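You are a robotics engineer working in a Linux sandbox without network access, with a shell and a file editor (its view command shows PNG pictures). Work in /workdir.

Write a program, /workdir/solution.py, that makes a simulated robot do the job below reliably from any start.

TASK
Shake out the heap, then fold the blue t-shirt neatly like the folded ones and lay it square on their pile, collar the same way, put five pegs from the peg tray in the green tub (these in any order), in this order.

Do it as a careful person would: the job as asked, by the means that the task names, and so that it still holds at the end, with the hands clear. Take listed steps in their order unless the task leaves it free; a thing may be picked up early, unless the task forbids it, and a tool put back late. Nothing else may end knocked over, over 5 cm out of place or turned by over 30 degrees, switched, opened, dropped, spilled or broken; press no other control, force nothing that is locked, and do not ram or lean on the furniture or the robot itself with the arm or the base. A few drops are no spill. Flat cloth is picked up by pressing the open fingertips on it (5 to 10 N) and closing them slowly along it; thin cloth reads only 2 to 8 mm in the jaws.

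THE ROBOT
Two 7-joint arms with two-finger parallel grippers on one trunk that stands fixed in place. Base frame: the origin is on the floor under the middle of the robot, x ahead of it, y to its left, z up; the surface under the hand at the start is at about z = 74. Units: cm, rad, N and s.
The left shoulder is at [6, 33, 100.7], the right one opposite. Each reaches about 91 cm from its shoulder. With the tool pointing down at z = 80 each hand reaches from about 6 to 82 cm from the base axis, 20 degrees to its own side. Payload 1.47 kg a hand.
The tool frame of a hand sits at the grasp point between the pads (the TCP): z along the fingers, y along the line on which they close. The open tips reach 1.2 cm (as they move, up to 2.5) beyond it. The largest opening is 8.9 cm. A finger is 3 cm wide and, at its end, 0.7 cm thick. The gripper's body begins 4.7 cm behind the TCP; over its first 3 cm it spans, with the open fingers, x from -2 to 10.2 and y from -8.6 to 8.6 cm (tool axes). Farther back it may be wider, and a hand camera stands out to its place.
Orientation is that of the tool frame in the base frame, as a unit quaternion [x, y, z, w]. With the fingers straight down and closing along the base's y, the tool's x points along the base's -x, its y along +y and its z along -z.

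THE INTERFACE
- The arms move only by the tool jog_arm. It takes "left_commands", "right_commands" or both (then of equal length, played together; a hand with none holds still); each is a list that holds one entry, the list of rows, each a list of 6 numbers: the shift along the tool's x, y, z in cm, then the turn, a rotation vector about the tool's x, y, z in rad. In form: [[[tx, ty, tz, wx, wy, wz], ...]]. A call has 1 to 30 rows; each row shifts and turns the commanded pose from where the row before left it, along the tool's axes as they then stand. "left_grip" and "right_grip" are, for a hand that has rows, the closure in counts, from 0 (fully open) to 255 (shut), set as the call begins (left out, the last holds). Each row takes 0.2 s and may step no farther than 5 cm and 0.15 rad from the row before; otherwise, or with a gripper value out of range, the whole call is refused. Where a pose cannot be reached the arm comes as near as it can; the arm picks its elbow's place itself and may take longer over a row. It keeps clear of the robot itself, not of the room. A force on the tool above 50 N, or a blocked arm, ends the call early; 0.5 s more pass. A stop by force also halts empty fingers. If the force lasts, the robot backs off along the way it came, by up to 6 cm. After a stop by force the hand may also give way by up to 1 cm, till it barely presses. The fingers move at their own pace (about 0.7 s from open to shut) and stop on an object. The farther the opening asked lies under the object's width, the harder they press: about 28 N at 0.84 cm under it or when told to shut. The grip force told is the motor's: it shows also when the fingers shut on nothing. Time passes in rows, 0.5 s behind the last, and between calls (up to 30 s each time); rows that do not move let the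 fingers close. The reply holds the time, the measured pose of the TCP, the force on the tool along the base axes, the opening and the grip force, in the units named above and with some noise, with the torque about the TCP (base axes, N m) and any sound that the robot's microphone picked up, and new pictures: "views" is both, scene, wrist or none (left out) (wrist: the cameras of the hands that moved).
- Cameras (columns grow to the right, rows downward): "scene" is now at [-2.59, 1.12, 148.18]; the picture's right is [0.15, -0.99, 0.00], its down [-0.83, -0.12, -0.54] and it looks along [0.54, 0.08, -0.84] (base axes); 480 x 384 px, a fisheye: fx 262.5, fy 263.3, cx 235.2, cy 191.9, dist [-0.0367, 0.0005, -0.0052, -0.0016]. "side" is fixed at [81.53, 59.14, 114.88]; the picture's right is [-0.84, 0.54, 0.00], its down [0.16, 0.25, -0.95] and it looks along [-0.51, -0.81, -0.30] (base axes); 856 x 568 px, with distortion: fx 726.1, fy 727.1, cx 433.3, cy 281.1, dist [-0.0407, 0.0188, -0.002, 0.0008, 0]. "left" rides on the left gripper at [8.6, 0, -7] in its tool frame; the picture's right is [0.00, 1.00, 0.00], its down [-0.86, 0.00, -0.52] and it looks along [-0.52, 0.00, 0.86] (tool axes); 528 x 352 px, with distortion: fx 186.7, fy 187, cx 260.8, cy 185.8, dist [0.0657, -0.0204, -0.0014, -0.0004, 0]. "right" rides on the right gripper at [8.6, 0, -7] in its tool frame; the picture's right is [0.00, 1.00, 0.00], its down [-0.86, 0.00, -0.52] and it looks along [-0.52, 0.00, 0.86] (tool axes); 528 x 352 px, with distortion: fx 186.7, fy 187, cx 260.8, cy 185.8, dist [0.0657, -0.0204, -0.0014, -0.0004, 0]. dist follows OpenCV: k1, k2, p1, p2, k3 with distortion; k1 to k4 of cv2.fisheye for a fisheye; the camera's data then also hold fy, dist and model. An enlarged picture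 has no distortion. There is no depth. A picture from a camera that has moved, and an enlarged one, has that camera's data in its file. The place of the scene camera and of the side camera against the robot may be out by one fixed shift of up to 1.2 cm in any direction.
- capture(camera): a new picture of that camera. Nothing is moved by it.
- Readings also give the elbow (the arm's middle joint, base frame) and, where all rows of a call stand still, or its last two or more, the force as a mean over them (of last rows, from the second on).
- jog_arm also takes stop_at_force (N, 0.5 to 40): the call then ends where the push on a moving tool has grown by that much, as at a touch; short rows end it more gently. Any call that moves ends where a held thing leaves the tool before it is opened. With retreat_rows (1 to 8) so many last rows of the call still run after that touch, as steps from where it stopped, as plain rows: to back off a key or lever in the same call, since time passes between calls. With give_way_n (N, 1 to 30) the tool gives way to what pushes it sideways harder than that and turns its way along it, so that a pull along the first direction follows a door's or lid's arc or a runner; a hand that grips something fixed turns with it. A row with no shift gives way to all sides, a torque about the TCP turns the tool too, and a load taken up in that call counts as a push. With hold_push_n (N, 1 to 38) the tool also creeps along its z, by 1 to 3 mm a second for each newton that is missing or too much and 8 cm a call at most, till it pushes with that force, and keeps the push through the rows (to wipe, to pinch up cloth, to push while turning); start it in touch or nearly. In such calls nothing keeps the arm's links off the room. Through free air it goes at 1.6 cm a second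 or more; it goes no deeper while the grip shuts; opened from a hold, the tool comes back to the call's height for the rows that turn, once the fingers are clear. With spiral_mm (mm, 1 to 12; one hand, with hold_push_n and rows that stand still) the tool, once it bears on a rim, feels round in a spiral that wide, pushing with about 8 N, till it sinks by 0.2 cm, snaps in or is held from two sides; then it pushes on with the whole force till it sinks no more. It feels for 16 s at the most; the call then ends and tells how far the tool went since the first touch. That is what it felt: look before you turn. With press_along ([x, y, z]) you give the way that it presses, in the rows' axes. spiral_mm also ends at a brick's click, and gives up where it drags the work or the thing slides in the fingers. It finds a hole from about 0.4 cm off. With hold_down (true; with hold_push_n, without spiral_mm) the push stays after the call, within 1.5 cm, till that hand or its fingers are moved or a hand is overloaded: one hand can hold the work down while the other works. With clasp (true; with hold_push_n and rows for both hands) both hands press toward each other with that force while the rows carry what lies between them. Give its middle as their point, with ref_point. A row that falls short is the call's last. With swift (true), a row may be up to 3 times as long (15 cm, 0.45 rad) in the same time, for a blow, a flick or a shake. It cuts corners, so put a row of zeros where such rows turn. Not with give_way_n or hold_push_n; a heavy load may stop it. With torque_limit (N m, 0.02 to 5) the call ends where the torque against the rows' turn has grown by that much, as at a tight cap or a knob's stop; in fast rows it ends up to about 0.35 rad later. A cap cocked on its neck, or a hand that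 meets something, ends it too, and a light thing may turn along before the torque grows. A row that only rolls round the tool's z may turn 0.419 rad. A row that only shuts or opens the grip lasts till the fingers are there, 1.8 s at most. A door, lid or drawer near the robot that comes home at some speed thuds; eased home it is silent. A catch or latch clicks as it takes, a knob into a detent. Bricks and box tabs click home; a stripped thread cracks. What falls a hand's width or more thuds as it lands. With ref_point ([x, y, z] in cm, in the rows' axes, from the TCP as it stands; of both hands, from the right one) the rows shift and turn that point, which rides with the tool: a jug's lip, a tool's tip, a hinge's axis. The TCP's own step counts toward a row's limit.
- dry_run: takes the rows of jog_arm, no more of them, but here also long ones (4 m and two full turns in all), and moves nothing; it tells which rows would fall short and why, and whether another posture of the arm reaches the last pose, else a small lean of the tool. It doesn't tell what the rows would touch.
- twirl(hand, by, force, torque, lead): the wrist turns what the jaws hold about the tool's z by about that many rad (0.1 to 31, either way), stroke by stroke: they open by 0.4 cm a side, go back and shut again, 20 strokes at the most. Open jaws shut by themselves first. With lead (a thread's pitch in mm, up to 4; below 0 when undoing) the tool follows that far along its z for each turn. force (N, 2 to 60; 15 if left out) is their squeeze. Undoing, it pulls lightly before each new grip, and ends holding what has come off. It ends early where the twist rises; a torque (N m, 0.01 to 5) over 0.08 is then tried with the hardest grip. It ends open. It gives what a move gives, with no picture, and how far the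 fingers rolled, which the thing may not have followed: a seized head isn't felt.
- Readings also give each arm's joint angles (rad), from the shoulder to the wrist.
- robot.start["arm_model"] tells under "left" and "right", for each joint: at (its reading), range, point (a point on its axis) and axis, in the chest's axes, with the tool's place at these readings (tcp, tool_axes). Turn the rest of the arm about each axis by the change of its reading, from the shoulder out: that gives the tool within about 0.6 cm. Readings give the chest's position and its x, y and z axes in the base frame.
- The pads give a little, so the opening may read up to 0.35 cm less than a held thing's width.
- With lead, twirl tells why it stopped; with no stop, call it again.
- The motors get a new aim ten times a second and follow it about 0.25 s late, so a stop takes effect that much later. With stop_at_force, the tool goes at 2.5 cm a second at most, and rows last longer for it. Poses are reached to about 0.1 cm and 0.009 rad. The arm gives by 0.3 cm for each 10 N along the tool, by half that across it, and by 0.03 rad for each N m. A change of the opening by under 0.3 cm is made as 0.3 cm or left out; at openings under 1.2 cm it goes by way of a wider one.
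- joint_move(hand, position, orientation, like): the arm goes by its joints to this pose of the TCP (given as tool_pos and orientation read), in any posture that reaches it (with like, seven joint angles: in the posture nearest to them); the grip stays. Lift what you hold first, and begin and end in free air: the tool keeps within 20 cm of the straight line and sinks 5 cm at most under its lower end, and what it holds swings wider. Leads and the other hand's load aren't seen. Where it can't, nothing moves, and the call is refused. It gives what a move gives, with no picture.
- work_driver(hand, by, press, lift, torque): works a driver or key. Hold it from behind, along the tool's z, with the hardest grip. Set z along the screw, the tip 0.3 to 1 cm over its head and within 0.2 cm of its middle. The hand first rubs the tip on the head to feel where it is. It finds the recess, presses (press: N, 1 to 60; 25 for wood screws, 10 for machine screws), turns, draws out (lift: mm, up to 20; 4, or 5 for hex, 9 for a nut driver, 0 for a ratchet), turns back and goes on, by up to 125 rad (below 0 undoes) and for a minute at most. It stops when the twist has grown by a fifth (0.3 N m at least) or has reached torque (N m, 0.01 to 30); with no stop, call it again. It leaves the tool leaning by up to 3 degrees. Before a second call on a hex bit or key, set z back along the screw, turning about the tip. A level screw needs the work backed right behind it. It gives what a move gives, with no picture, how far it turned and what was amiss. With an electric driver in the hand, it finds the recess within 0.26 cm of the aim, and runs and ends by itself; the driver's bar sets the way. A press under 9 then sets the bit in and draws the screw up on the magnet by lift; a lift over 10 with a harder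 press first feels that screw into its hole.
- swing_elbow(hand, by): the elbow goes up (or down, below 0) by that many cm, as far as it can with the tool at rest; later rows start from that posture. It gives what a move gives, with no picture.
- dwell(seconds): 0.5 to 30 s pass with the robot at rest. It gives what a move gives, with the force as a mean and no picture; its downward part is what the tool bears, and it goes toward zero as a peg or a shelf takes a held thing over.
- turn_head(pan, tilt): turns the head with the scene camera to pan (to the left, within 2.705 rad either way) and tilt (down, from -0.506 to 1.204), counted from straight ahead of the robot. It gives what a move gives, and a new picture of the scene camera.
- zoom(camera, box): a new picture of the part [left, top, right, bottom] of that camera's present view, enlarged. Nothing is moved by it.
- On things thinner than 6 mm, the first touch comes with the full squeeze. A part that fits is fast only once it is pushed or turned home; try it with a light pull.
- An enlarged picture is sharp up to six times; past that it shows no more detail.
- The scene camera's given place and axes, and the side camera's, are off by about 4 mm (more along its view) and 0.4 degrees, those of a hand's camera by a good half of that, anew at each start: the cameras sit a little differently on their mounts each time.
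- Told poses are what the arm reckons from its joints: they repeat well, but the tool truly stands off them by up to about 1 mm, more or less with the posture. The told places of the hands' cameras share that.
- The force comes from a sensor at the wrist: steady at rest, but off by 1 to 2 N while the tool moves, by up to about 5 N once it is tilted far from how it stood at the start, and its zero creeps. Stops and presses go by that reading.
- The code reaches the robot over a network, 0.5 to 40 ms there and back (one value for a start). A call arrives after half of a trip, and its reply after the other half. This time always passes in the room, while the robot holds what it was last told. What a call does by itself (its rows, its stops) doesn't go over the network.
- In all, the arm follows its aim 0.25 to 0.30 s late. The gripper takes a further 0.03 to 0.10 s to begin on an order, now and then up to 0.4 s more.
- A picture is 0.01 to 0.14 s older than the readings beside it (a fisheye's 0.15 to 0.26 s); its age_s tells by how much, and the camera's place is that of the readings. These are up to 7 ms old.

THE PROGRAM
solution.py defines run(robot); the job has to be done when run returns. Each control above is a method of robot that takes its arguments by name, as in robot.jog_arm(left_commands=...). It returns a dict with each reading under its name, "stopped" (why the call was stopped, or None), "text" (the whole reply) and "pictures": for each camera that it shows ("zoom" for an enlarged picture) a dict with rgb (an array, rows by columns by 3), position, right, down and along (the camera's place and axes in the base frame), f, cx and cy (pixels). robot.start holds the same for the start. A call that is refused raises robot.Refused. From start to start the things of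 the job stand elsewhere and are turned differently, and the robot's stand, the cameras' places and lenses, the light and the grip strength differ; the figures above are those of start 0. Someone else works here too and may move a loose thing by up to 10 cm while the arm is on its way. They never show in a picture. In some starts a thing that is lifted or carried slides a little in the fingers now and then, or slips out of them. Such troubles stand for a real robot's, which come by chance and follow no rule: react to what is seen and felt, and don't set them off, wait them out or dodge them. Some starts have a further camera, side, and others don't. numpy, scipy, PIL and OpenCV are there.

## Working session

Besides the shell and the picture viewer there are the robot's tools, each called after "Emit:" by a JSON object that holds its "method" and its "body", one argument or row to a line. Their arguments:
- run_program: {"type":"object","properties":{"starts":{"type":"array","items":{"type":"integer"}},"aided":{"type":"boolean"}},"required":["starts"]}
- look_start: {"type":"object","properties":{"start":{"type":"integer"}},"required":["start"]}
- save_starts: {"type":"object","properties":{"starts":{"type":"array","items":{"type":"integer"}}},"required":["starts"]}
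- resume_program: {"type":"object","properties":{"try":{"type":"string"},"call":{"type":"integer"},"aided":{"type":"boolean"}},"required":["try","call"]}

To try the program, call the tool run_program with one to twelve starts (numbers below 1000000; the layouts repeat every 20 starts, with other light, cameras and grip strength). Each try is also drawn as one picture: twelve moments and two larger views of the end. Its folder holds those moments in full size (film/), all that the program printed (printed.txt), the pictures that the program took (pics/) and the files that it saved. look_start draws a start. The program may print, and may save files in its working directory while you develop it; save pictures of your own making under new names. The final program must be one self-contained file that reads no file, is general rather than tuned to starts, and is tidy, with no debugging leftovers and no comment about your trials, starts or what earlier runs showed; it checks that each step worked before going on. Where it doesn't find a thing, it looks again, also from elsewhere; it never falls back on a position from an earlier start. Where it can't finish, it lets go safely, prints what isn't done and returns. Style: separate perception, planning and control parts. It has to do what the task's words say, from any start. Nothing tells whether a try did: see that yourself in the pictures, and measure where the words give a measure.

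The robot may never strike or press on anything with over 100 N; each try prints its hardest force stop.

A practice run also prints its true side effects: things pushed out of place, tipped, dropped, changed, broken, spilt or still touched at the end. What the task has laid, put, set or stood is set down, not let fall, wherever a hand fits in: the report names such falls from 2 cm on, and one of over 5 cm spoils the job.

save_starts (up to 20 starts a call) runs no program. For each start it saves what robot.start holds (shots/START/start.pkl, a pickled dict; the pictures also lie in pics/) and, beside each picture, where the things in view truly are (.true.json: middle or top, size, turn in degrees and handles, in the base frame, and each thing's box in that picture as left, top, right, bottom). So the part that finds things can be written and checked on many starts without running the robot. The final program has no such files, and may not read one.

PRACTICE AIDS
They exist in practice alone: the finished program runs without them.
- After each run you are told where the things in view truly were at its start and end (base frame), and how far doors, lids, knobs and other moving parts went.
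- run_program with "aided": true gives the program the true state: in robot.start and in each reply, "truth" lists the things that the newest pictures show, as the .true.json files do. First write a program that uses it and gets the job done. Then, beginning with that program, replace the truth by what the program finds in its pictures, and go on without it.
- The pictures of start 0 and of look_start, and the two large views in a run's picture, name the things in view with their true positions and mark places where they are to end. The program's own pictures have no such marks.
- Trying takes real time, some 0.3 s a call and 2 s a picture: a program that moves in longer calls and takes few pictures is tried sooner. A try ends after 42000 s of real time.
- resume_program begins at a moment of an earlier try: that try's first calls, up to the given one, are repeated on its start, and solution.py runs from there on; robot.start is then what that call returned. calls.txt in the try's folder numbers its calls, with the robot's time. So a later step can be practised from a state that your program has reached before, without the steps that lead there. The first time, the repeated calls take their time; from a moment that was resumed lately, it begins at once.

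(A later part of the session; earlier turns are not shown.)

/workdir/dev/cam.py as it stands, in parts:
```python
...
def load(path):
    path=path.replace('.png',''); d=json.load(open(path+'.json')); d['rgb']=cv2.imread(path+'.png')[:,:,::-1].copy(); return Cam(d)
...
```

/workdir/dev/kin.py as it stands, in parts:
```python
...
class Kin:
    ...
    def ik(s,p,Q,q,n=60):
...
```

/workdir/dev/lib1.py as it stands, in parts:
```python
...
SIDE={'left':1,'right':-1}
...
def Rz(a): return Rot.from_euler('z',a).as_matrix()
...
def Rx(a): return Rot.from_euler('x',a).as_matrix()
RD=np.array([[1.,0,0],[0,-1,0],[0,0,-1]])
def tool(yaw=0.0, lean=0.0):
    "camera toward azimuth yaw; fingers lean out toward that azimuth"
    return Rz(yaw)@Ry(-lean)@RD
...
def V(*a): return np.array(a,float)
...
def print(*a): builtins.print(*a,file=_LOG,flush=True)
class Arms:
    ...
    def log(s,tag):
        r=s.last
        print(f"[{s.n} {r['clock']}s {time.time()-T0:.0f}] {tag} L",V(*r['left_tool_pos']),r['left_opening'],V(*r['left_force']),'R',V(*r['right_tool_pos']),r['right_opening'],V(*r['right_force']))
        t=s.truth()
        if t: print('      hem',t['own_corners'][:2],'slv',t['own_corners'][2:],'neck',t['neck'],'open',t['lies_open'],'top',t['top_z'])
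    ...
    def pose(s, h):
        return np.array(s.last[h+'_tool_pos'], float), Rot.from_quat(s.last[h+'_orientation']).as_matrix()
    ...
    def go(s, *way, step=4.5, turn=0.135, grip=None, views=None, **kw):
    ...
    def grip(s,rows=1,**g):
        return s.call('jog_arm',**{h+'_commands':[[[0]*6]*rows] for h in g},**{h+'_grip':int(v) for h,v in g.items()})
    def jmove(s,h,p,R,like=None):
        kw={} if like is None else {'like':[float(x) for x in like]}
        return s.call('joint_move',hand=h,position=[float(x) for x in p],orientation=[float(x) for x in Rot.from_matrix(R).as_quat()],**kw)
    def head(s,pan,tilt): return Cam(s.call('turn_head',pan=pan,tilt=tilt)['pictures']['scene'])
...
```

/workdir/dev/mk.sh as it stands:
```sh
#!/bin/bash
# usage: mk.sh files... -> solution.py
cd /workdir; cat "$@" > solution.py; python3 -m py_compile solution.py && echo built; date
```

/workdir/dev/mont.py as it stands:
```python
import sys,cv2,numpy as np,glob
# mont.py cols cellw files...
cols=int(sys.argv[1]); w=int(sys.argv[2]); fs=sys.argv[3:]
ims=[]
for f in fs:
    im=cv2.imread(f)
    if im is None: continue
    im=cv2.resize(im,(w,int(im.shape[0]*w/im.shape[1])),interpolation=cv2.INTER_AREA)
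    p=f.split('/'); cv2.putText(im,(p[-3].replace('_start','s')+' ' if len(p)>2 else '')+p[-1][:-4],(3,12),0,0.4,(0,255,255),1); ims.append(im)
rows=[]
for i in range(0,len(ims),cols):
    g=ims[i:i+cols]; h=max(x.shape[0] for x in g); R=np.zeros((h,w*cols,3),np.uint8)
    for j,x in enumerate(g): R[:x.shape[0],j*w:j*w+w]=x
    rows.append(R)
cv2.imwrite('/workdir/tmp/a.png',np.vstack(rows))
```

View /workdir/start0/pics/000_scene.png

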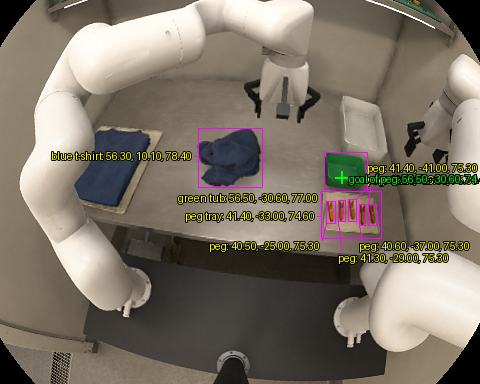

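View /workdir/start0/pics/000_side.png

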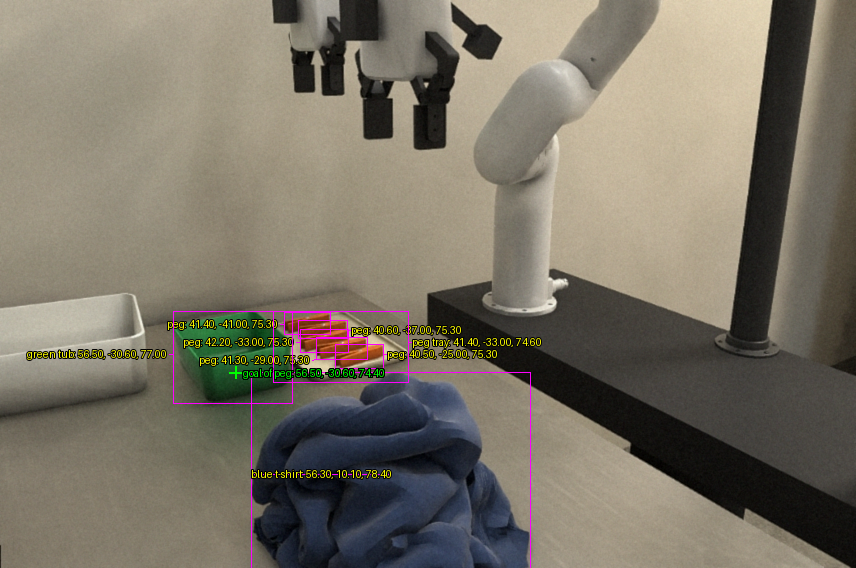

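```bash
cd /workdir; python3 dev/mont.py 4 400 runs/006_start13/pics/048_zoom.png runs/006_start13/pics/050_zoom.png runs/006_start13/pics/063_zoom.png runs/006_start13/pics/070_zoom.png runs/007_start13/pics/085_zoom.png runs/007_start13/pics/093_zoom.png runs/008_start13/pics/053_zoom.png runs/008_start13/pics/066_zoom.png runs/009_start13/pics/053_zoom.png runs/009_start13/pics/064_zoom.png runs/009_start13/pics/070_zoom.png runs/009_start13/pics/071_zoom.png
```

```text
(no output)
```

View /workdir/tmp/a.png

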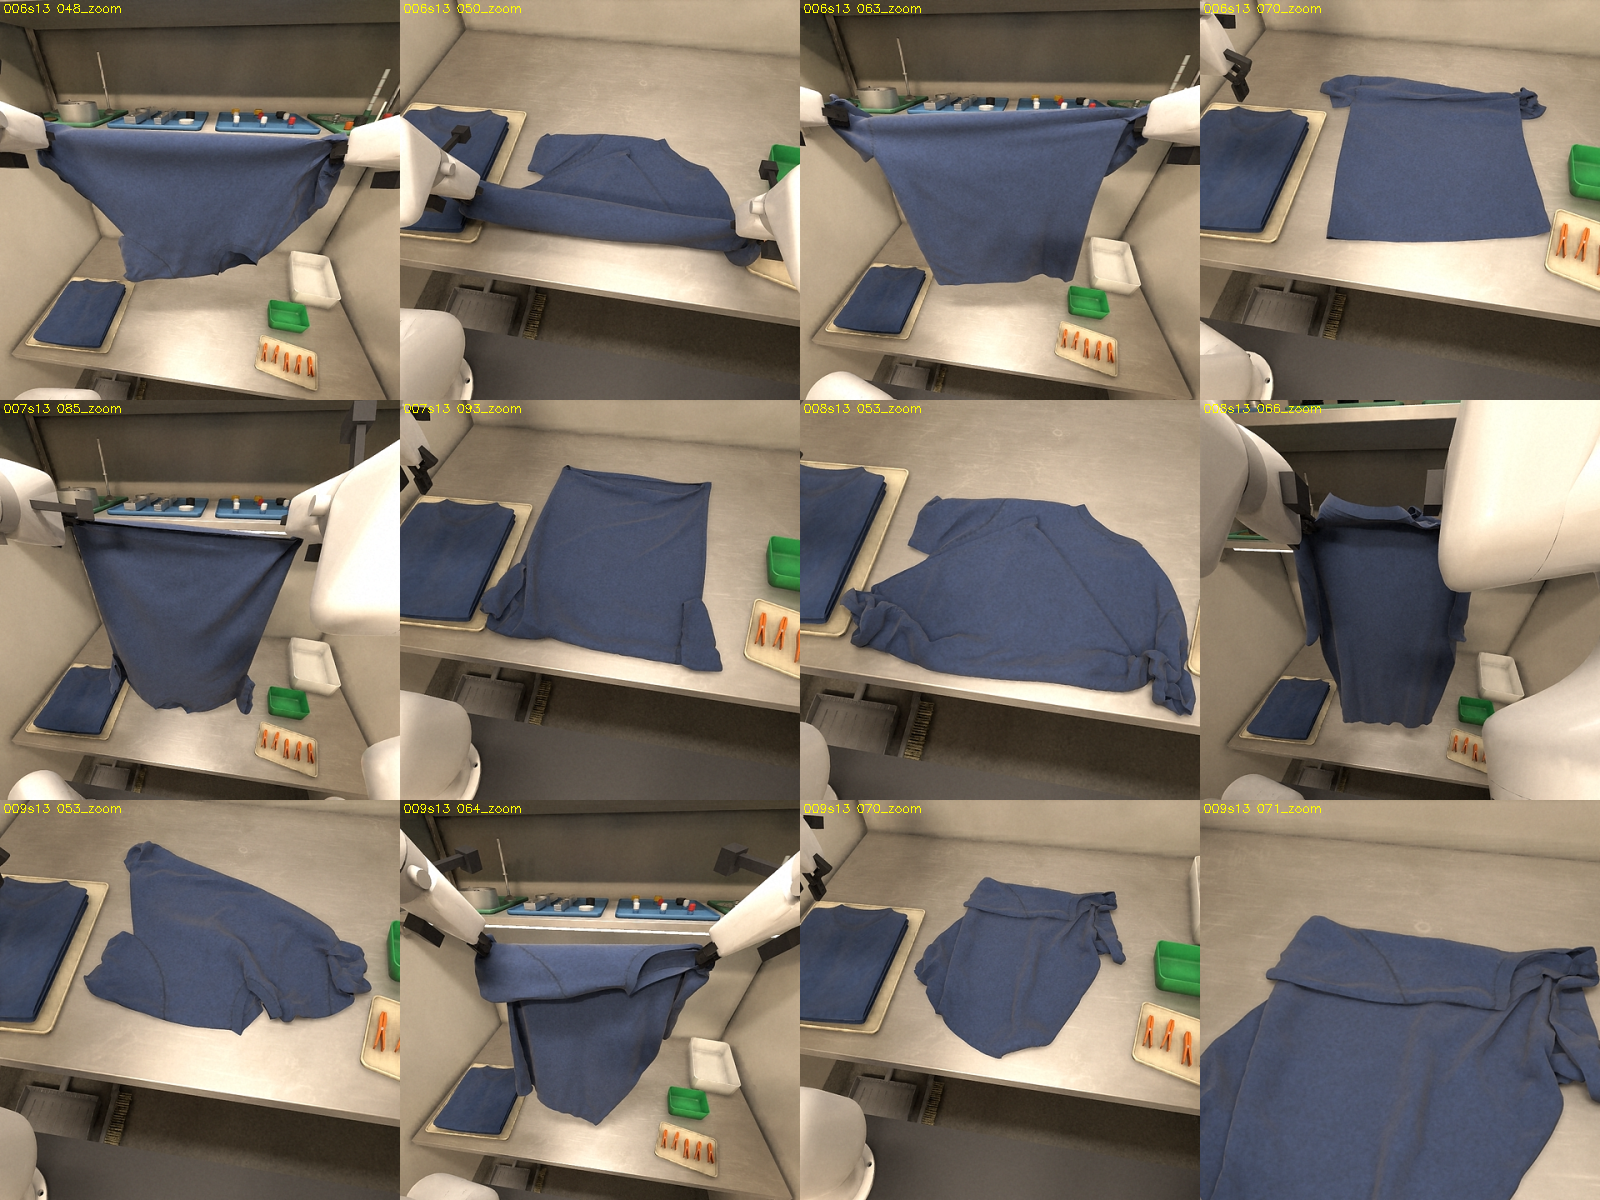

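```bash
cd /workdir; python3 - <<'E'
import json,glob,numpy as np
for s in range(20):
    T={}
    for f in glob.glob(f'shots/{s}/pics/*.true.json'):
        for t in json.load(open(f))['things']:
            T.setdefault(t['name'],[]); 
            if t.get('centre') not in [u.get('centre') for u in T[t['name']]]: T[t['name']].append(t)
    o=f'{s:2d} '
    for n in ['folded t-shirt','linen tray','peg tray','green tub','blue t-shirt']:
        if n in T:
            t=T[n][-1]; o+=f"{n[:6]} {t['centre'][:2]} {t.get('yaw','')} | "
        else: o+=n[:6]+' - | '
    if 'folded t-shirt' in T:
        c=np.array(T['folded t-shirt'][0]['centre'][:2]); o+=f" nearR {np.linalg.norm(c+[-18,-13]-[6,-33]):.0f} farR {np.linalg.norm(c+[14,-13]-[6,-33]):.0f} n={len(T['folded t-shirt'])}"
    print(o, sorted(set(T)-{'folded t-shirt','linen tray','peg tray','green tub','blue t-shirt','peg','tub'}))
E
ls runs/005_start13 runs/005_start13/film; tail -5 runs/005_start13/printed.txt; ls pics | head -30
```

```text
 0 folded - | linen  - | peg tr [41.4, -33.0] -89.0 | green  [56.5, -30.6] -90.0 | blue t [56.3, 10.1]  |  []
 1 folded - | linen  - | peg tr [35.3, -36.1] -97.0 | green  [55.8, -22.6] -76.0 | blue t [54.7, 19.7]  |  []
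 2 folded - | linen  - | peg tr [36.9, -27.6] -85.0 | green  [53.8, -26.7] -91.0 | blue t [54.7, 19.7]  |  []
 3 folded - | linen  - | peg tr [38.6, -38.9] 103.0 | green  [61.2, -34.2] -84.0 | blue t [54.7, 4.7]  |  []
 4 folded - | linen  - | peg tr [40.0, -26.9] -88.0 | green  [57.5, -28.2] -84.0 | blue t [56.3, 15.2]  |  []
 5 folded - | linen  - | peg tr [33.8, -36.7] 89.0 | green  [51.7, -33.4] -92.0 | blue t [49.7, 14.7]  |  []
 6 folded - | linen  - | peg tr [33.8, -31.2] 78.0 | green  [52.6, -37.7] -86.0 | blue t [51.3, 5.2]  |  []
 7 folded - | linen  - | peg tr [32.2, -37.8] -86.0 | green  [49.8, -33.6] -105.0 | blue t [51.3, 5.2]  |  ['laundry basket']
 8 folded - | linen  - | peg tr [40.3, -33.0] -91.0 | green  [59.4, -32.5] -83.0 | blue t [56.3, 10.2]  |  []
 9 folded - | linen  - | peg tr [38.2, -28.5] -78.0 | green  [56.7, -28.6] -89.0 | blue t [56.3, 15.2]  |  []
10 folded - | linen  - | peg tr [34.4, -32.5] -92.0 | green  [52.4, -30.8] -91.0 | blue t [49.7, 14.7]  |  []
11 folded - | linen  - | peg tr [36.7, -50.8] 84.0 | green  [55.1, -38.9] -87.0 | blue t [54.7, 4.7]  |  []
12 folded - | linen  - | peg tr [39.1, -27.9] -96.0 | green  [56.6, -24.1] -91.0 | blue t [54.7, 19.7]  |  []
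13 folded - | linen  - | peg tr [38.9, -30.1] 75.0 | green  [57.7, -32.7] -94.0 | blue t [54.7, 9.7]  |  []
14 folded - | linen  - | peg tr [36.2, -21.1] -93.0 | green  [53.9, -26.2] -70.0 | blue t [56.3, 15.2]  |  []
15 folded - | linen  - | peg tr [36.8, -34.1] 80.0 | green  [55.6, -23.3] -104.0 | blue t [54.7, 19.7]  |  []
16 folded - | linen  - | peg tr [32.8, -31.3] 68.0 | green  [52.9, -31.2] -84.0 | blue t [49.7, 9.7]  |  []
17 folded - | linen  - | peg tr [33.9, -27.3] -84.0 | green  [54.0, -22.9] -84.0 | blue t [51.3, 15.1]  |  []
18 folded - | linen  - | peg tr [32.9, -38.1] 110.0 | green  [53.0, -32.7] -97.0 | blue t [49.7, 14.7]  |  []
19 folded - | linen  - | peg tr [31.9, -31.7] -87.0 | green  [48.8, -32.5] -94.0 | blue t [49.7, 14.7]  |  []
runs/005_start13:
calls.txt
film
film.png
pics
printed.txt
solution.py

runs/005_start13/film:
00_0s.png
01_11s.png
02_17s.png
03_30s.png
04_33s.png
05_39s.png
06_48s.png
07_53s.png
08_60s.png
09_75s.png
10_79s.png
11_81s.png
      hem [[52.8, -2.3, 74.7], [55.8, 24.3, 74.1]] slv [[46.0, 15.9, 74.7], [47.2, -6.8, 105.3]] neck [52.9, 5.1, 77.3] open 0.18 top 113.6
[34 79.3s 1111] both L [ 46.6  27.4 134.6] 0.61 [ 0.2 -0.3 -1. ] R [ 46.1 -12.2 135. ] 0.45 [-0.9 -0.6  0.1]
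      hem [[53.3, 6.9, 98.0], [52.5, 31.6, 129.5]] slv [[48.0, 28.1, 91.2], [50.5, -13.5, 129.0]] neck [49.9, -5.7, 99.8] open 0.16 top 137.0
[35 80.5s 1131] apart L [ 46.   39.6 140. ] 0.61 [-0.1 -2.9 -1.2] R [ 46.  -20.2 140. ] 0.45 [-1.1  2.3  0.3]
      hem [[51.7, 10.1, 111.4], [50.8, 44.7, 135.2]] slv [[46.0, 28.3, 100.8], [50.9, -21.9, 134.6]] neck [49.2, -4.9, 108.3] open 0.12 top 143.0
```

```bash
cd /workdir; ls runs/003_start0/pics runs/002_start1/pics | grep png; grep -h -A1 "folded" runs/003_start0/printed.txt | head; python3 - <<'E'
import pickle
d=pickle.load(open('/workdir/shots/0/start.pkl','rb')); print(d.keys()); print(d['arm_model']['left'])
E
```

```text
000_left.png
000_right.png
000_scene.png
000_side.png
000_left.png
000_right.png
000_scene.png
000_side.png
001_left.png
001_right.png
001_scene.png
002_scene.png
003_zoom.png
004_left.png
005_zoom.png
006_scene.png
007_scene.png
008_scene.png
[{'name': 'blue t-shirt', 'centre': [56.3, 10.1, 78.4], 'corners': [[45.4, 17.3, 75.0], [50.0, 2.6, 80.1], [65.4, 3.0, 74.3], [62.8, 24.7, 74.7]], 'top_z': 88.4, 'own_corners': [[65.8, 11.0, 74.5], [55.3, 8.3, 74.2], [64.3, 22.8, 75.1], [63.3, 4.2, 74.1]], 'lies_open': 0.12, 'neck': [45.4, 13.3, 74.5]}, {'name': 'peg', 'centre': [40.6, -37.0, 75.3], 'size': [1.7, 7.2, 1.6], 'yaw': -94.0, 'tilt': 0, 'foot_top_z': [74.5, 76.1]}, {'name': 'tub', 'top': [56.5, -30.6, 74.4], 'size': [13.4, 10.4], 'yaw': -90.0}, {'name': 'peg', 'centre': [40.5, -25.0, 75.3], 'size': [1.7, 7.2, 1.6], 'yaw': -84.0, 'tilt': 0, 'foot_top_z': [74.5, 76.1]}, {'name': 'peg', 'centre': [42.2, -33.0, 75.3], 'size': [1.7, 7.2, 1.6], 'yaw': -86.0, 'tilt': 0, 'foot_top_z': [74.5, 76.1]}, {'name': 'peg', 'centre': [41.3, -29.0, 75.3], 'size': [1.7, 7.2, 1.6], 'yaw': -93.0, 'tilt': 0, 'foot_top_z':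 [74.5, 76.1]}, {'name': 'peg', 'centre': [41.4, -41.0, 75.3], 'size': [1.7, 7.2, 1.6], 'yaw': -87.0, 'tilt': 0, 'foot_top_z': [74.5, 76.1]}, {'name': 'folded t-shirt', 'centre': [49.2, 58.9, 77.4], 'size': [28.6, 37.2, 2.0], 'yaw': -93.0, 'tilt': 0, 'foot_top_z': [76.5, 78.4]}, {'name': 'folded t-shirt', 'centre': [50.5, 58.7, 75.4], 'size': [28.6, 37.2, 2.0], 'yaw': -94.0, 'tilt': 0, 'foot_top_z': [74.1, 76.7]}, {'name': 'linen tray', 'centre': [49.6, 59.0, 74.6], 'size': [34.0, 39.0, 1.2], 'yaw': -93.0, 'tilt': 0, 'foot_top_z': [74.0, 75.2]}, {'name': 'peg tray', 'centre': [41.4, -33.0, 74.6], 'size': [21.0, 15.0, 1.2], 'yaw': -89.0, 'tilt': 0, 'foot_top_z': [74.0, 75.2]}, {'name': 'green tub', 'centre': [56.5, -30.6, 77.0], 'size': [15.0, 12.0, 6.0], 'yaw': -90.0, 'tilt': 0, 'foot_top_z': [74.0, 80.0]}]
{'position': array([ -1.69,   1.72, 149.38]), 'right': array([ 0.1986, -0.9801,  0.    ]), 'down': array([-0.7376, -0.1495, -0.6584]), 'along': array([ 0.6453,  0.1308, -0.7526]), 'f': 453.3, 'cx': 228.4, 'cy': 230.7, 'age_s': 0.23} (480, 480, 3)
--
{'stopped': None, 'text': 'left hand would fall short: row 1, 2 (row 1: joint 7 at its end (1 is at the shoulder); short by 38.6 cm and 0.0 rad; no clear posture reaches the last pose from here)', 'left hand would fall short': 'row 1, 2 (row 1: joint 7 at its end (1 is at the shoulder); short by 38.6 cm and 0.0 rad; no clear posture reaches the last pose from here)', 'truth': [{'name': 'blue t-shirt', 'centre': [56.3, 10.1, 78.4], 'corners': [[45.4, 17.3, 75.0], [50.0, 2.6, 80.1], [65.4, 3.0, 74.3], [62.8, 24.7, 74.7]], 'top_z': 88.4, 'own_corners': [[65.8, 11.0, 74.5], [55.3, 8.3, 74.2], [64.3, 22.8, 75.1], [63.3, 4.2, 74.1]], 'lies_open': 0.12, 'neck': [45.4, 13.3, 74.5]}, {'name': 'peg', 'centre': [40.6, -37.0, 75.3], 'size':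 [1.7, 7.2, 1.6], 'yaw': -94.0, 'tilt': 0, 'foot_top_z': [74.5, 76.1]}, {'name': 'tub', 'top': [56.5, -30.6, 74.4], 'size': [13.4, 10.4], 'yaw': -90.0}, {'name': 'peg', 'centre': [40.5, -25.0, 75.3], 'size': [1.7, 7.2, 1.6], 'yaw': -84.0, 'tilt': 0, 'foot_top_z': [74.5, 76.1]}, {'name': 'peg', 'centre': [42.2, -33.0, 75.3], 'size': [1.7, 7.2, 1.6], 'yaw': -86.0, 'tilt': 0, 'foot_top_z': [74.5, 76.1]}, {'name': 'peg', 'centre': [41.3, -29.0, 75.3], 'size': [1.7, 7.2, 1.6], 'yaw': -93.0, 'tilt': 0, 'foot_top_z': [74.5, 76.1]}, {'name': 'peg', 'centre': [41.4, -41.0, 75.3], 'size': [1.7, 7.2, 1.6], 'yaw': -87.0, 'tilt': 0, 'foot_top_z': [74.5, 76.1]}, {'name': 'folded t-shirt', 'centre': [49.2, 58.9, 77.4], 'size': [28.6, 37.2, 2.0], 'yaw': -93.0, 'tilt': 0, 'foot_top_z': [76.5, 78.4]}, {'name': 'folded t-shirt', 'centre': [50.5, 58.7, 75.4], 'size': [28.6, 37.2, 2.0], 'yaw': -94.0, 'tilt': 0, 'foot_top_z': [74.1, 76.7]}, {'name': 'linen tray', 'centre': [49.6, 59.0, 74.6], 'size': [34.0, 39.0, 1.2], 'yaw': -93.0, 'tilt': 0, 'foot_top_z': [74.0, 75.2]}, {'name': 'peg tray', 'centre': [41.4, -33.0, 74.6], 'size': [21.0, 15.0, 1.2], 'yaw': -89.0, 'tilt': 0, 'foot_top_z': [74.0, 75.2]}, {'name': 'green tub', 'centre': [56.5, -30.6, 77.0], 'size': [15.0, 12.0, 6.0], 'yaw': -90.0, 'tilt': 0, 'foot_top_z': [74.0, 80.0]}], 'pictures': {}}
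15.046074867248535
dict_keys(['stopped', 'text', 'clock', 'left_tool_pos', 'left_orientation', 'left_force', 'left_wrist_torque', 'left_opening', 'left_grasp_force', 'left_joint angles', 'left_elbow', 'right_tool_pos', 'right_orientation', 'right_force', 'right_wrist_torque', 'right_opening', 'right_grasp_force', 'right_joint angles', 'right_elbow', 'chest position', 'chest axes', 'head pan, tilt', 'pictures', 'arm_model'])
{'at': [0.55885, 0.21904, 0.19844, 1.45037, -0.04294, 1.4762, -2.38482], 'range': [[-3.05433, 3.05433], [-2.02458, 2.05949], [-3.05433, 3.05433], [-0.05236, 3.15905], [-3.05433, 3.05433], [-1.65806, 3.10669], [-3.05433, 3.05433]], 'point': [[6.0, 33.0, 0.0], [6.0, 33.0, 0.0], [11.4, 29.62, 28.6], [15.11, 26.08, 27.48], [40.66, 2.42, 31.96], [40.66, 2.42, 31.96], [46.19, -2.8, 22.26]], 'axis': [[0.0, 0.0, -1.0], [0.5302, 0.8479, 0.0], [-0.1842, 0.1152, -0.9761], [0.683, 0.7292, -0.0428], [-0.7239, 0.6835, 0.0942], [0.6865, 0.7271, -0.0001], [-0.0001, 0.0002, 1.0]], 'slides': [False, False, False, False, False, False, False], 'tcp': [46.19, -2.81, 7.28], 'tool_axes': [[-1.0, 0.0, -0.0001], [0.0, 1.0, -0.0003], [0.0001, -0.0002, -1.0]]}
```

```bash
cd /workdir; python3 dev/mont.py 3 528 runs/003_start0/pics/003_zoom.png runs/003_start0/pics/004_left.png runs/003_start0/pics/005_zoom.png runs/003_start0/pics/002_scene.png runs/003_start0/pics/001_right.png runs/003_start0/pics/008_scene.png
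```

```text
(no output)
```

View /workdir/tmp/a.png

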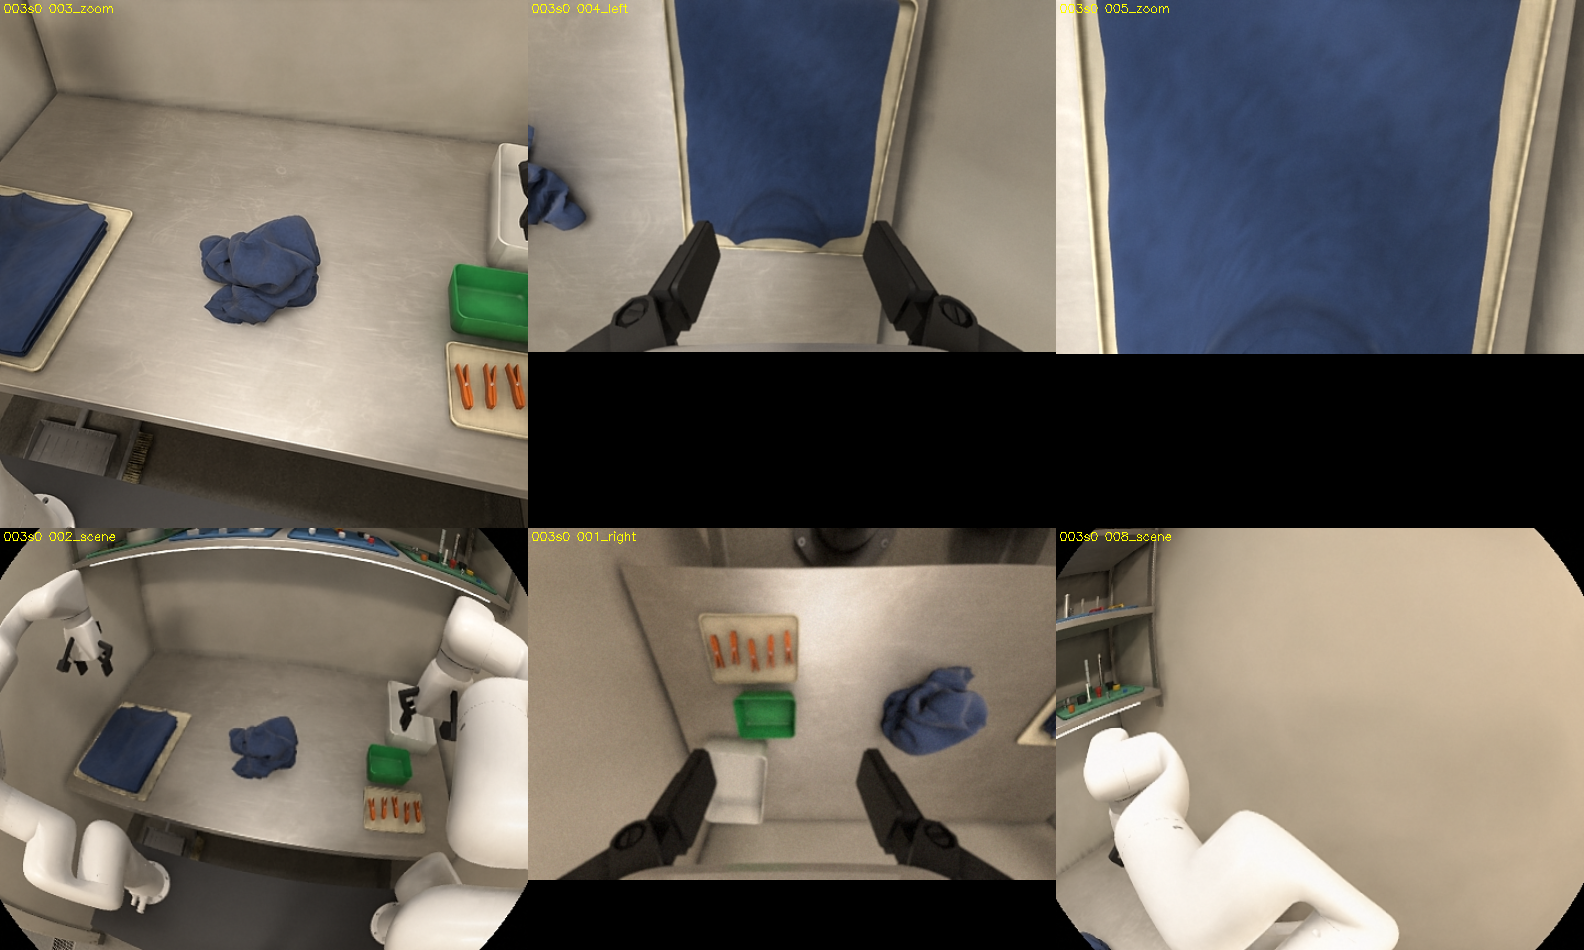

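```bash
cd /workdir; cat > dev/e7.py <<'E'
def cnt(w): return float(np.interp(w,[0,4.0,4.75,5.4,8.87],[245,140,120,100,0]))
def things(A,name): return [t for t in A.reply.get('truth',[]) if t['name']==name]
def run(robot):
    A=Arms(robot)
    for h in SIDE:
        K=Kin(robot.start,h); p=V(42,42 if h=='left' else -30,108); q,e=K.ik(p,tool(0),[0,-0.2,0,1.8,0,1.5,0])
        if h=='left':
            p0,R0=A.pose(h); A.go({h:(V(45,30,108),R0)})
        A.jmove(h,p,tool(0),q); print(h,q,e,A.last[h+'_joint angles'],A.last[h+'_elbow'])
    cam=A.head(0.15,0.8); T=A.reply['truth']; json.dump(T,open('t0.json','w'))
    tray=[t for t in T if t['name']=='linen tray']; 
    A.go({'left':(V(48,55,108),tool(0))},views='wrist'); json.dump(A.reply['truth'],open('t1.json','w'))
    tray=things(A,'linen tray')[0]; print(tray,things(A,'folded t-shirt'))
    c=V(*tray['centre'][:2]); a=np.radians(tray['yaw']); a=(a+np.pi)%np.pi-np.pi/2; 
    u=V(np.cos(a),np.sin(a)); v=V(-u[1],u[0])
    A.go({'left':(V(*(c+4*u),104),tool(a))},views='wrist')
    g=c-v*16.8; R=Rz(a)@Rx(0.25)@RD
    tip=lambda z:V(*g,z)-2.5*R[:,2]
    A.go({'left':(tip(84),R)},grip={'left':cnt(2.2)},views='wrist'); print('open',A.last['left_opening'])
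    A.go({'left':(tip(74.55),R)},step=2,stop_at_force=5,views='wrist'); A.log('rim'); print(A.last['stopped'],tip(74.55))
    A.grip(left=255); A.log('grip')
    p,R=A.pose('left')
    A.go({'left':(p+V(-3,-7,0),R)},step=1.5,views='both'); A.log('pulled'); print(things(A,'linen tray'),things(A,'folded t-shirt'))
    A.go({'left':(p,R)},step=1.5,views='both'); A.log('pushed'); print(things(A,'linen tray'),things(A,'folded t-shirt'))
    A.grip(left=cnt(2.2)); A.go({'left':(p-8*R[:,2],R)},{'left':(V(42,42,108),tool(0))})
    A.go({'right':(V(40,-32,100),tool(0))},views='wrist',grip={'right':cnt(3.2)}); json.dump(A.reply['truth'],open('t2.json','w')); print('open',A.last['right_opening'])
    tub=things(A,'green tub')[0]; pegs=sorted(things(A,'peg'),key=lambda t:-t['centre'][1])
    tc=V(*tub['centre'][:2]); ta=(np.radians(tub['yaw'])+np.pi)%np.pi-np.pi/2; tv=V(-np.sin(ta),np.cos(ta))
    for k,pg in enumerate(pegs):
        c=V(*pg['centre'][:2]); a=(np.radians(pg['yaw'])+np.pi)%np.pi-np.pi/2
        A.go({'right':(V(*c,87),tool(a))},views='wrist',grip={'right':cnt(3.2)}); json.dump(A.reply['truth'],open(f'p{k}.json','w'))
        A.go({'right':(V(*c,80),tool(a))}); A.go({'right':(V(*c,77.3),tool(a))},step=1.5,stop_at_force=6); A.log('down'); print(A.last['stopped'])
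        A.grip(right=cnt(0.8)); A.log('gripped')
        d=tc+tv*[-2.6,2.6,0,-1.3,1.3][k]
        A.go({'right':(V(*c,88),tool(a))},{'right':(V(*d,88),tool(ta))},views='wrist'); A.log('over')
        A.go({'right':(V(*d,81.5),tool(ta))}); A.go({'right':(V(*d,77.3),tool(ta))},step=1.5,stop_at_force=3); A.log('in'); print(A.last['stopped'])
        A.grip(right=cnt(2.5)); A.go({'right':(V(*d,87),tool(ta))})
    A.go({'right':(V(46,-30,100),tool(0))},views='both')
E
dev/mk.sh dev/lib1.py dev/camc.py dev/kin.py dev/e7.py
```

```text
built
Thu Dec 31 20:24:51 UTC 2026
```

Emit:
{"method": "run_program", "body": {
  "starts": [1,3,6,7,11,14,16,18],
  "aided": true
}}

```text
start 1: the program ran to its end; ended at 111 s after 60 calls; force stops 0; side effects: none; picture: runs/010_start1/film.png
truly, at the start (base frame, cm): blue t-shirt middle [54.7, 19.7, 78.4], its own corners (two of the hem, then the upper outer ends) [[45.2, 18.8, 74.5], [55.7, 21.5, 74.2], [46.7, 7.0, 75.1], [47.7, 25.7, 74.1]], the middle of its top edge [65.6, 16.5, 74.5], 12% lying open; peg middle [35.5, -28.1, 75.3], turned -92.0 degrees; tub top [55.8, -22.6, 74.4], turned -76.0 degrees; peg middle [34.3, -44.0, 75.3], turned -95.0 degrees; peg middle [36.1, -36.2, 75.3], turned -94.0 degrees; peg middle [34.0, -40.0, 75.3], turned -102.0 degrees; peg middle [35.8, -32.1, 75.3], turned -101.0 degrees; green tub middle [55.8, -22.6, 77.0], turned -76.0 degrees; peg tray middle [35.3, -36.1, 74.6], turned -97.0 degrees
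truly, at the end (base frame, cm): blue t-shirt middle [54.7, 19.7, 78.4], its own corners (two of the hem, then the upper outer ends) [[45.2, 18.8, 74.5], [55.7, 21.5, 74.2], [46.7, 7.0, 75.1], [47.7, 25.7, 74.1]], the middle of its top edge [65.6, 16.5, 74.5], 12% lying open; peg middle [56.7, -26.1, 75.2], turned -86.0 degrees; tub top [55.8, -22.6, 74.4], turned -76.0 degrees; peg middle [54.9, -18.8, 75.2], turned -73.0 degrees; peg middle [56.1, -22.1, 75.2], turned -76.0 degrees; peg middle [56.2, -24.2, 75.1], turned 16.0 degrees; peg middle [55.3, -20.5, 76.0], turned -78.0 degrees; green tub middle [55.8, -22.6, 77.0], turned -76.0 degrees; peg tray middle [35.3, -36.1, 74.6], turned -97.0 degrees; folded t-shirt middle [60.8, 61.7, 77.4], turned -88.0 degrees; folded t-shirt middle [62.0, 62.0, 75.4], turned -89.0 degrees; linen tray middle [61.2, 61.7, 74.6], turned -89.0 degrees; laundry basket middle [82.4, -39.4, 78.0], turned -83.0 degrees

start 3: the program ran to its end; ended at 107 s after 60 calls; force stops 0; side effects: none; picture: runs/010_start3/film.png
truly, at the start (base frame, cm): blue t-shirt middle [54.7, 4.7, 78.4], its own corners (two of the hem, then the upper outer ends) [[45.2, 3.8, 74.5], [55.7, 6.5, 74.2], [46.7, -8.0, 75.1], [47.7, 10.6, 74.1]], the middle of its top edge [65.6, 1.5, 74.5], 12% lying open; peg middle [38.4, -34.8, 75.3], turned 98.0 degrees; tub top [61.2, -34.2, 74.4], turned -84.0 degrees; peg middle [39.5, -42.8, 75.3], turned 99.0 degrees; peg middle [41.2, -46.5, 75.3], turned 108.0 degrees; peg middle [37.8, -39.1, 75.3], turned 106.0 degrees; peg middle [36.7, -31.1, 75.3], turned 105.0 degrees; peg tray middle [38.6, -38.9, 74.6], turned 103.0 degrees; green tub middle [61.2, -34.2, 77.0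], turned -84.0 degrees
truly, at the end (base frame, cm): blue t-shirt middle [54.7, 4.7, 78.4], its own corners (two of the hem, then the upper outer ends) [[45.2, 3.8, 74.5], [55.7, 6.5, 74.2], [46.7, -8.0, 75.1], [47.7, 10.6, 74.1]], the middle of its top edge [65.6, 1.5, 74.5], 12% lying open; peg middle [61.7, -37.8, 75.2], turned 101.0 degrees; tub top [61.2, -34.2, 74.4], turned -84.0 degrees; peg middle [61.0, -30.8, 75.2], turned 92.0 degrees; peg middle [61.5, -34.6, 75.2], turned 94.0 degrees; peg middle [61.3, -36.2, 75.1], turned 6.0 degrees; peg middle [60.9, -33.2, 75.2], turned 90.0 degrees; peg tray middle [38.6, -38.9, 74.6], turned 103.0 degrees; green tub middle [61.2, -34.2, 77.0], turned -84.0 degrees; folded t-shirt middle [57.3, 46.9, 77.4], turned -85.0 degrees; folded t-shirt middle [58.4, 47.6, 75.4], turned -86.0 degrees; linen tray middle [57.7, 46.8, 74.6], turned -86.0 degrees

start 6: the program ran to its end; ended at 106 s after 60 calls; force stops 0; side effects: none; picture: runs/010_start6/film.png
truly, at the start (base frame, cm): blue t-shirt middle [51.3, 5.2, 78.4], its own corners (two of the hem, then the upper outer ends) [[60.8, 6.1, 74.5], [50.3, 3.3, 74.2], [59.3, 17.8, 75.1], [58.3, -0.8, 74.1]], the middle of its top edge [40.4, 8.3, 74.5], 12% lying open; peg middle [33.0, -31.1, 75.3], turned 81.0 degrees; tub top [52.6, -37.7, 74.4], turned -86.0 degrees; peg middle [32.9, -39.2, 75.3], turned 83.0 degrees; peg middle [33.0, -35.1, 75.3], turned 74.0 degrees; peg middle [35.4, -23.4, 75.3], turned 80.0 degrees; peg middle [35.4, -27.5, 75.3], turned 73.0 degrees; peg tray middle [33.8, -31.2, 74.6], turned 78.0 degrees; green tub middle [52.6, -37.7, 77.0], turned -86.0 degrees
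truly, at the end (base frame, cm): blue t-shirt middle [51.3, 5.2, 78.4], its own corners (two of the hem, then the upper outer ends) [[60.8, 6.1, 74.5], [50.3, 3.3, 74.2], [59.3, 17.8, 75.1], [58.3, -0.8, 74.1]], the middle of its top edge [40.4, 8.3, 74.5], 12% lying open; peg middle [52.9, -41.2, 75.2], turned 98.0 degrees; tub top [52.6, -37.7, 74.4], turned -86.0 degrees; peg middle [52.4, -34.6, 75.2], turned 93.0 degrees; peg middle [52.4, -37.6, 75.2], turned 94.0 degrees; peg middle [52.6, -39.8, 75.2], turned 94.0 degrees; peg middle [52.5, -36.1, 76.3], turned 98.0 degrees; green tub middle [52.6, -37.7, 77.0], turned -86.0 degrees; peg tray middle [33.8, -31.2, 74.6], turned 78.0 degrees; folded t-shirt middle [47.1, 54.2, 77.4], turned -89.0 degrees; folded t-shirt middle [48.4, 54.4, 75.4], turned -90.0 degrees; linen tray middle [47.6, 54.2, 74.6], turned -90.0 degrees; laundry basket middle [77.5, -49.8, 78.0], turned -95.0 degrees

start 7: the program ran to its end; ended at 106 s after 60 calls; force stops 0; side effects: none; picture: runs/010_start7/film.png
truly, at the start (base frame, cm): blue t-shirt middle [51.3, 5.2, 78.4], its own corners (two of the hem, then the upper outer ends) [[60.8, 6.1, 74.5], [50.3, 3.3, 74.2], [59.3, 17.8, 75.1], [58.3, -0.8, 74.1]], the middle of its top edge [40.4, 8.3, 74.5], 12% lying open; peg middle [32.7, -45.8, 75.3], turned -84.0 degrees; tub top [49.8, -33.6, 74.4], turned -105.0 degrees; peg middle [31.6, -41.8, 75.3], turned -91.0 degrees; peg middle [30.9, -29.9, 75.3], turned -81.0 degrees; peg middle [33.0, -37.7, 75.3], turned -83.0 degrees; peg middle [31.9, -33.8, 75.3], turned -90.0 degrees; green tub middle [49.8, -33.6, 77.0], turned -105.0 degrees; peg tray middle [32.2, -37.8, 74.6], turned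 -86.0 degrees; laundry basket middle [77.0, -50.5, 78.0], turned -92.0 degrees
truly, at the end (base frame, cm): blue t-shirt middle [51.3, 5.2, 78.4], its own corners (two of the hem, then the upper outer ends) [[60.8, 6.1, 74.5], [50.3, 3.3, 74.2], [59.3, 17.8, 75.1], [58.3, -0.8, 74.1]], the middle of its top edge [40.4, 8.3, 74.5], 12% lying open; peg middle [48.7, -37.8, 75.2], turned -113.0 degrees; tub top [49.8, -33.6, 74.4], turned -105.0 degrees; peg middle [50.9, -29.5, 75.2], turned -92.0 degrees; peg middle [50.0, -33.8, 75.2], turned -103.0 degrees; peg middle [49.5, -35.3, 75.1], turned -15.0 degrees; peg middle [50.2, -32.1, 75.1], turned 167.0 degrees; green tub middle [49.8, -33.6, 77.0], turned -105.0 degrees; peg tray middle [32.2, -37.8, 74.6], turned -86.0 degrees; folded t-shirt middle [50.7, 52.0, 77.4], turned -87.0 degrees; folded t-shirt middle [51.9, 52.5, 75.4], turned -88.0 degrees; linen tray middle [51.1, 52.1, 74.6], turned -88.0 degrees; laundry basket middle [77.0, -50.5, 78.0], turned -92.0 degrees

start 11: the program ran to its end; ended at 109 s after 60 calls; force stops 0; side effects: none; picture: runs/010_start11/film.png
truly, at the start (base frame, cm): blue t-shirt middle [54.7, 4.7, 78.4], its own corners (two of the hem, then the upper outer ends) [[45.2, 3.8, 74.5], [55.7, 6.5, 74.2], [46.7, -8.0, 75.1], [47.7, 10.7, 74.1]], the middle of its top edge [65.6, 1.5, 74.5], 12% lying open; peg middle [36.7, -58.8, 75.3], turned 89.0 degrees; tub top [55.1, -38.9, 74.4], turned -87.0 degrees; peg middle [37.9, -46.9, 75.3], turned 79.0 degrees; peg middle [36.3, -54.8, 75.3], turned 80.0 degrees; peg middle [35.9, -50.7, 75.3], turned 87.0 degrees; peg middle [37.5, -42.8, 75.3], turned 86.0 degrees; peg tray middle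 [36.7, -50.8, 74.6], turned 84.0 degrees; green tub middle [55.1, -38.9, 77.0], turned -87.0 degrees
truly, at the end (base frame, cm): blue t-shirt middle [54.7, 4.7, 78.4], its own corners (two of the hem, then the upper outer ends) [[45.2, 3.8, 74.5], [55.7, 6.5, 74.2], [46.7, -8.0, 75.1], [47.7, 10.7, 74.1]], the middle of its top edge [65.6, 1.5, 74.5], 12% lying open; peg middle [55.4, -42.1, 75.2], turned 96.0 degrees; tub top [55.1, -38.9, 74.4], turned -87.0 degrees; peg middle [55.1, -36.0, 75.2], turned 92.0 degrees; peg middle [55.3, -38.6, 75.2], turned 92.0 degrees; peg middle [55.3, -40.3, 76.1], turned 91.0 degrees; peg middle [55.1, -37.6, 76.8], turned 93.0 degrees; green tub middle [55.1, -38.9, 77.0], turned -87.0 degrees; peg tray middle [36.7, -50.8, 74.6], turned 84.0 degrees; folded t-shirt middle [57.6, 46.8, 77.4], turned -85.0 degrees; folded t-shirt middle [58.7, 47.6, 75.4], turned -86.0 degrees; linen tray middle [58.0, 46.9, 74.6], turned -86.0 degrees

start 14: the program ran to its end; ended at 107 s after 60 calls; force stops 0; side effects: none; picture: runs/010_start14/film.png
truly, at the start (base frame, cm): blue t-shirt middle [56.3, 15.2, 78.4], its own corners (two of the hem, then the upper outer ends) [[65.8, 16.1, 74.5], [55.3, 13.3, 74.2], [64.3, 27.8, 75.1], [63.3, 9.2, 74.1]], the middle of its top edge [45.4, 18.3, 74.5], 12% lying open; peg middle [35.3, -25.1, 75.3], turned -98.0 degrees; tub top [53.9, -26.2, 74.4], turned -70.0 degrees; peg middle [36.4, -17.1, 75.3], turned -97.0 degrees; peg middle [37.0, -21.1, 75.3], turned -90.0 degrees; peg middle [35.8, -13.1, 75.3], turned -88.0 degrees; peg middle [35.9, -29.1, 75.3], turned -91.0 degrees; peg tray middle [36.2, -21.1, 74.6], turned -93.0 degrees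; green tub middle [53.9, -26.2, 77.0], turned -70.0 degrees
truly, at the end (base frame, cm): blue t-shirt middle [56.3, 15.2, 78.4], its own corners (two of the hem, then the upper outer ends) [[65.8, 16.1, 74.5], [55.3, 13.3, 74.2], [64.3, 27.8, 75.1], [63.3, 9.2, 74.1]], the middle of its top edge [45.4, 18.3, 74.5], 12% lying open; peg middle [55.0, -29.0, 75.2], turned -71.0 degrees; tub top [53.9, -26.2, 74.4], turned -70.0 degrees; peg middle [52.9, -23.3, 75.2], turned -69.0 degrees; peg middle [53.9, -25.2, 75.2], turned -63.0 degrees; peg middle [54.7, -27.4, 75.2], turned -65.0 degrees; peg middle [53.3, -25.0, 76.8], turned -70.0 degrees; green tub middle [53.9, -26.2, 77.0], turned -70.0 degrees; peg tray middle [36.2, -21.1, 74.6], turned -93.0 degrees; folded t-shirt middle [59.2, 62.7, 77.4], turned -94.0 degrees; folded t-shirt middle [60.5, 62.3, 75.4], turned -94.0 degrees; linen tray middle [59.7, 62.6, 74.6], turned -94.0 degrees

start 16: the program ran to its end; ended at 105 s after 60 calls; force stops 0; side effects: none; picture: runs/010_start16/film.png
truly, at the start (base frame, cm): blue t-shirt middle [49.7, 9.7, 78.4], its own corners (two of the hem, then the upper outer ends) [[40.2, 8.8, 74.5], [50.7, 11.5, 74.2], [41.7, -3.0, 75.1], [42.7, 15.6, 74.1]], the middle of its top edge [60.6, 6.5, 74.5], 12% lying open; peg middle [35.8, -23.8, 75.3], turned 70.0 degrees; tub top [52.9, -31.2, 74.4], turned -84.0 degrees; peg middle [31.3, -35.0, 75.3], turned 64.0 degrees; peg middle [32.1, -31.0, 75.3], turned 71.0 degrees; peg middle [30.6, -39.0, 75.3], turned 73.0 degrees; peg middle [35.0, -27.9, 75.3], turned 63.0 degrees; green tub middle [52.9, -31.2, 77.0], turned -84.0 degrees; peg tray middle [32.8, -31.3, 74.6],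 turned 68.0 degrees
truly, at the end (base frame, cm): blue t-shirt middle [49.7, 9.7, 78.4], its own corners (two of the hem, then the upper outer ends) [[40.2, 8.8, 74.5], [50.7, 11.5, 74.2], [41.7, -3.0, 75.1], [42.7, 15.6, 74.1]], the middle of its top edge [60.6, 6.5, 74.5], 12% lying open; peg middle [53.4, -34.5, 75.2], turned 99.0 degrees; tub top [52.9, -31.2, 74.4], turned -84.0 degrees; peg middle [52.4, -27.2, 75.2], turned 93.0 degrees; peg middle [52.8, -31.1, 75.2], turned 95.0 degrees; peg middle [53.1, -32.7, 75.2], turned 97.0 degrees; peg middle [52.7, -29.5, 75.2], turned 92.0 degrees; green tub middle [52.9, -31.2, 77.0], turned -84.0 degrees; peg tray middle [32.8, -31.3, 74.6], turned 68.0 degrees; folded t-shirt middle [46.0, 52.7, 77.4], turned -89.0 degrees; folded t-shirt middle [47.1, 53.0, 75.4], turned -90.0 degrees; linen tray middle [46.4, 52.8, 74.6], turned -89.0 degrees; laundry basket middle [79.6, -47.3, 78.0], turned -79.0 degrees

start 18: the program ran to its end; ended at 105 s after 60 calls; force stops 0; side effects: none; picture: runs/010_start18/film.png
truly, at the start (base frame, cm): blue t-shirt middle [49.7, 14.7, 78.4], its own corners (two of the hem, then the upper outer ends) [[40.2, 13.8, 74.5], [50.7, 16.5, 74.2], [41.7, 2.0, 75.1], [42.7, 20.6, 74.1]], the middle of its top edge [60.6, 11.5, 74.5], 12% lying open; peg middle [30.2, -30.6, 75.3], turned 112.0 degrees; tub top [53.0, -32.7, 74.4], turned -97.0 degrees; peg middle [32.3, -34.1, 75.3], turned 105.0 degrees; peg middle [32.1, -38.4, 75.3], turned 113.0 degrees; peg middle [34.2, -41.9, 75.3], turned 106.0 degrees; peg middle [36.3, -45.4, 75.3], turned 115.0 degrees; peg tray middle [32.9, -38.1, 74.6], turned 110.0 degrees; green tub middle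 [53.0, -32.7, 77.0], turned -97.0 degrees
truly, at the end (base frame, cm): blue t-shirt middle [49.7, 14.7, 78.4], its own corners (two of the hem, then the upper outer ends) [[40.2, 13.8, 74.5], [50.7, 16.5, 74.2], [41.7, 2.0, 75.1], [42.7, 20.6, 74.1]], the middle of its top edge [60.6, 11.5, 74.5], 12% lying open; peg middle [52.6, -35.7, 75.2], turned 85.0 degrees; tub top [53.0, -32.7, 74.4], turned -97.0 degrees; peg middle [53.3, -29.6, 75.2], turned 82.0 degrees; peg middle [52.9, -32.4, 75.2], turned 78.0 degrees; peg middle [52.6, -33.9, 75.2], turned 81.0 degrees; peg middle [53.2, -31.0, 76.4], turned 87.0 degrees; green tub middle [53.0, -32.7, 77.0], turned -97.0 degrees; peg tray middle [32.9, -38.1, 74.6], turned 110.0 degrees; folded t-shirt middle [45.5, 58.4, 77.4], turned -89.0 degrees; folded t-shirt middle [46.7, 58.7, 75.4], turned -90.0 degrees; linen tray middle [45.9, 58.5, 74.6], turned -90.0 degrees; laundry basket middle [78.8, -42.7, 78.0], turned -95.0 degrees
```

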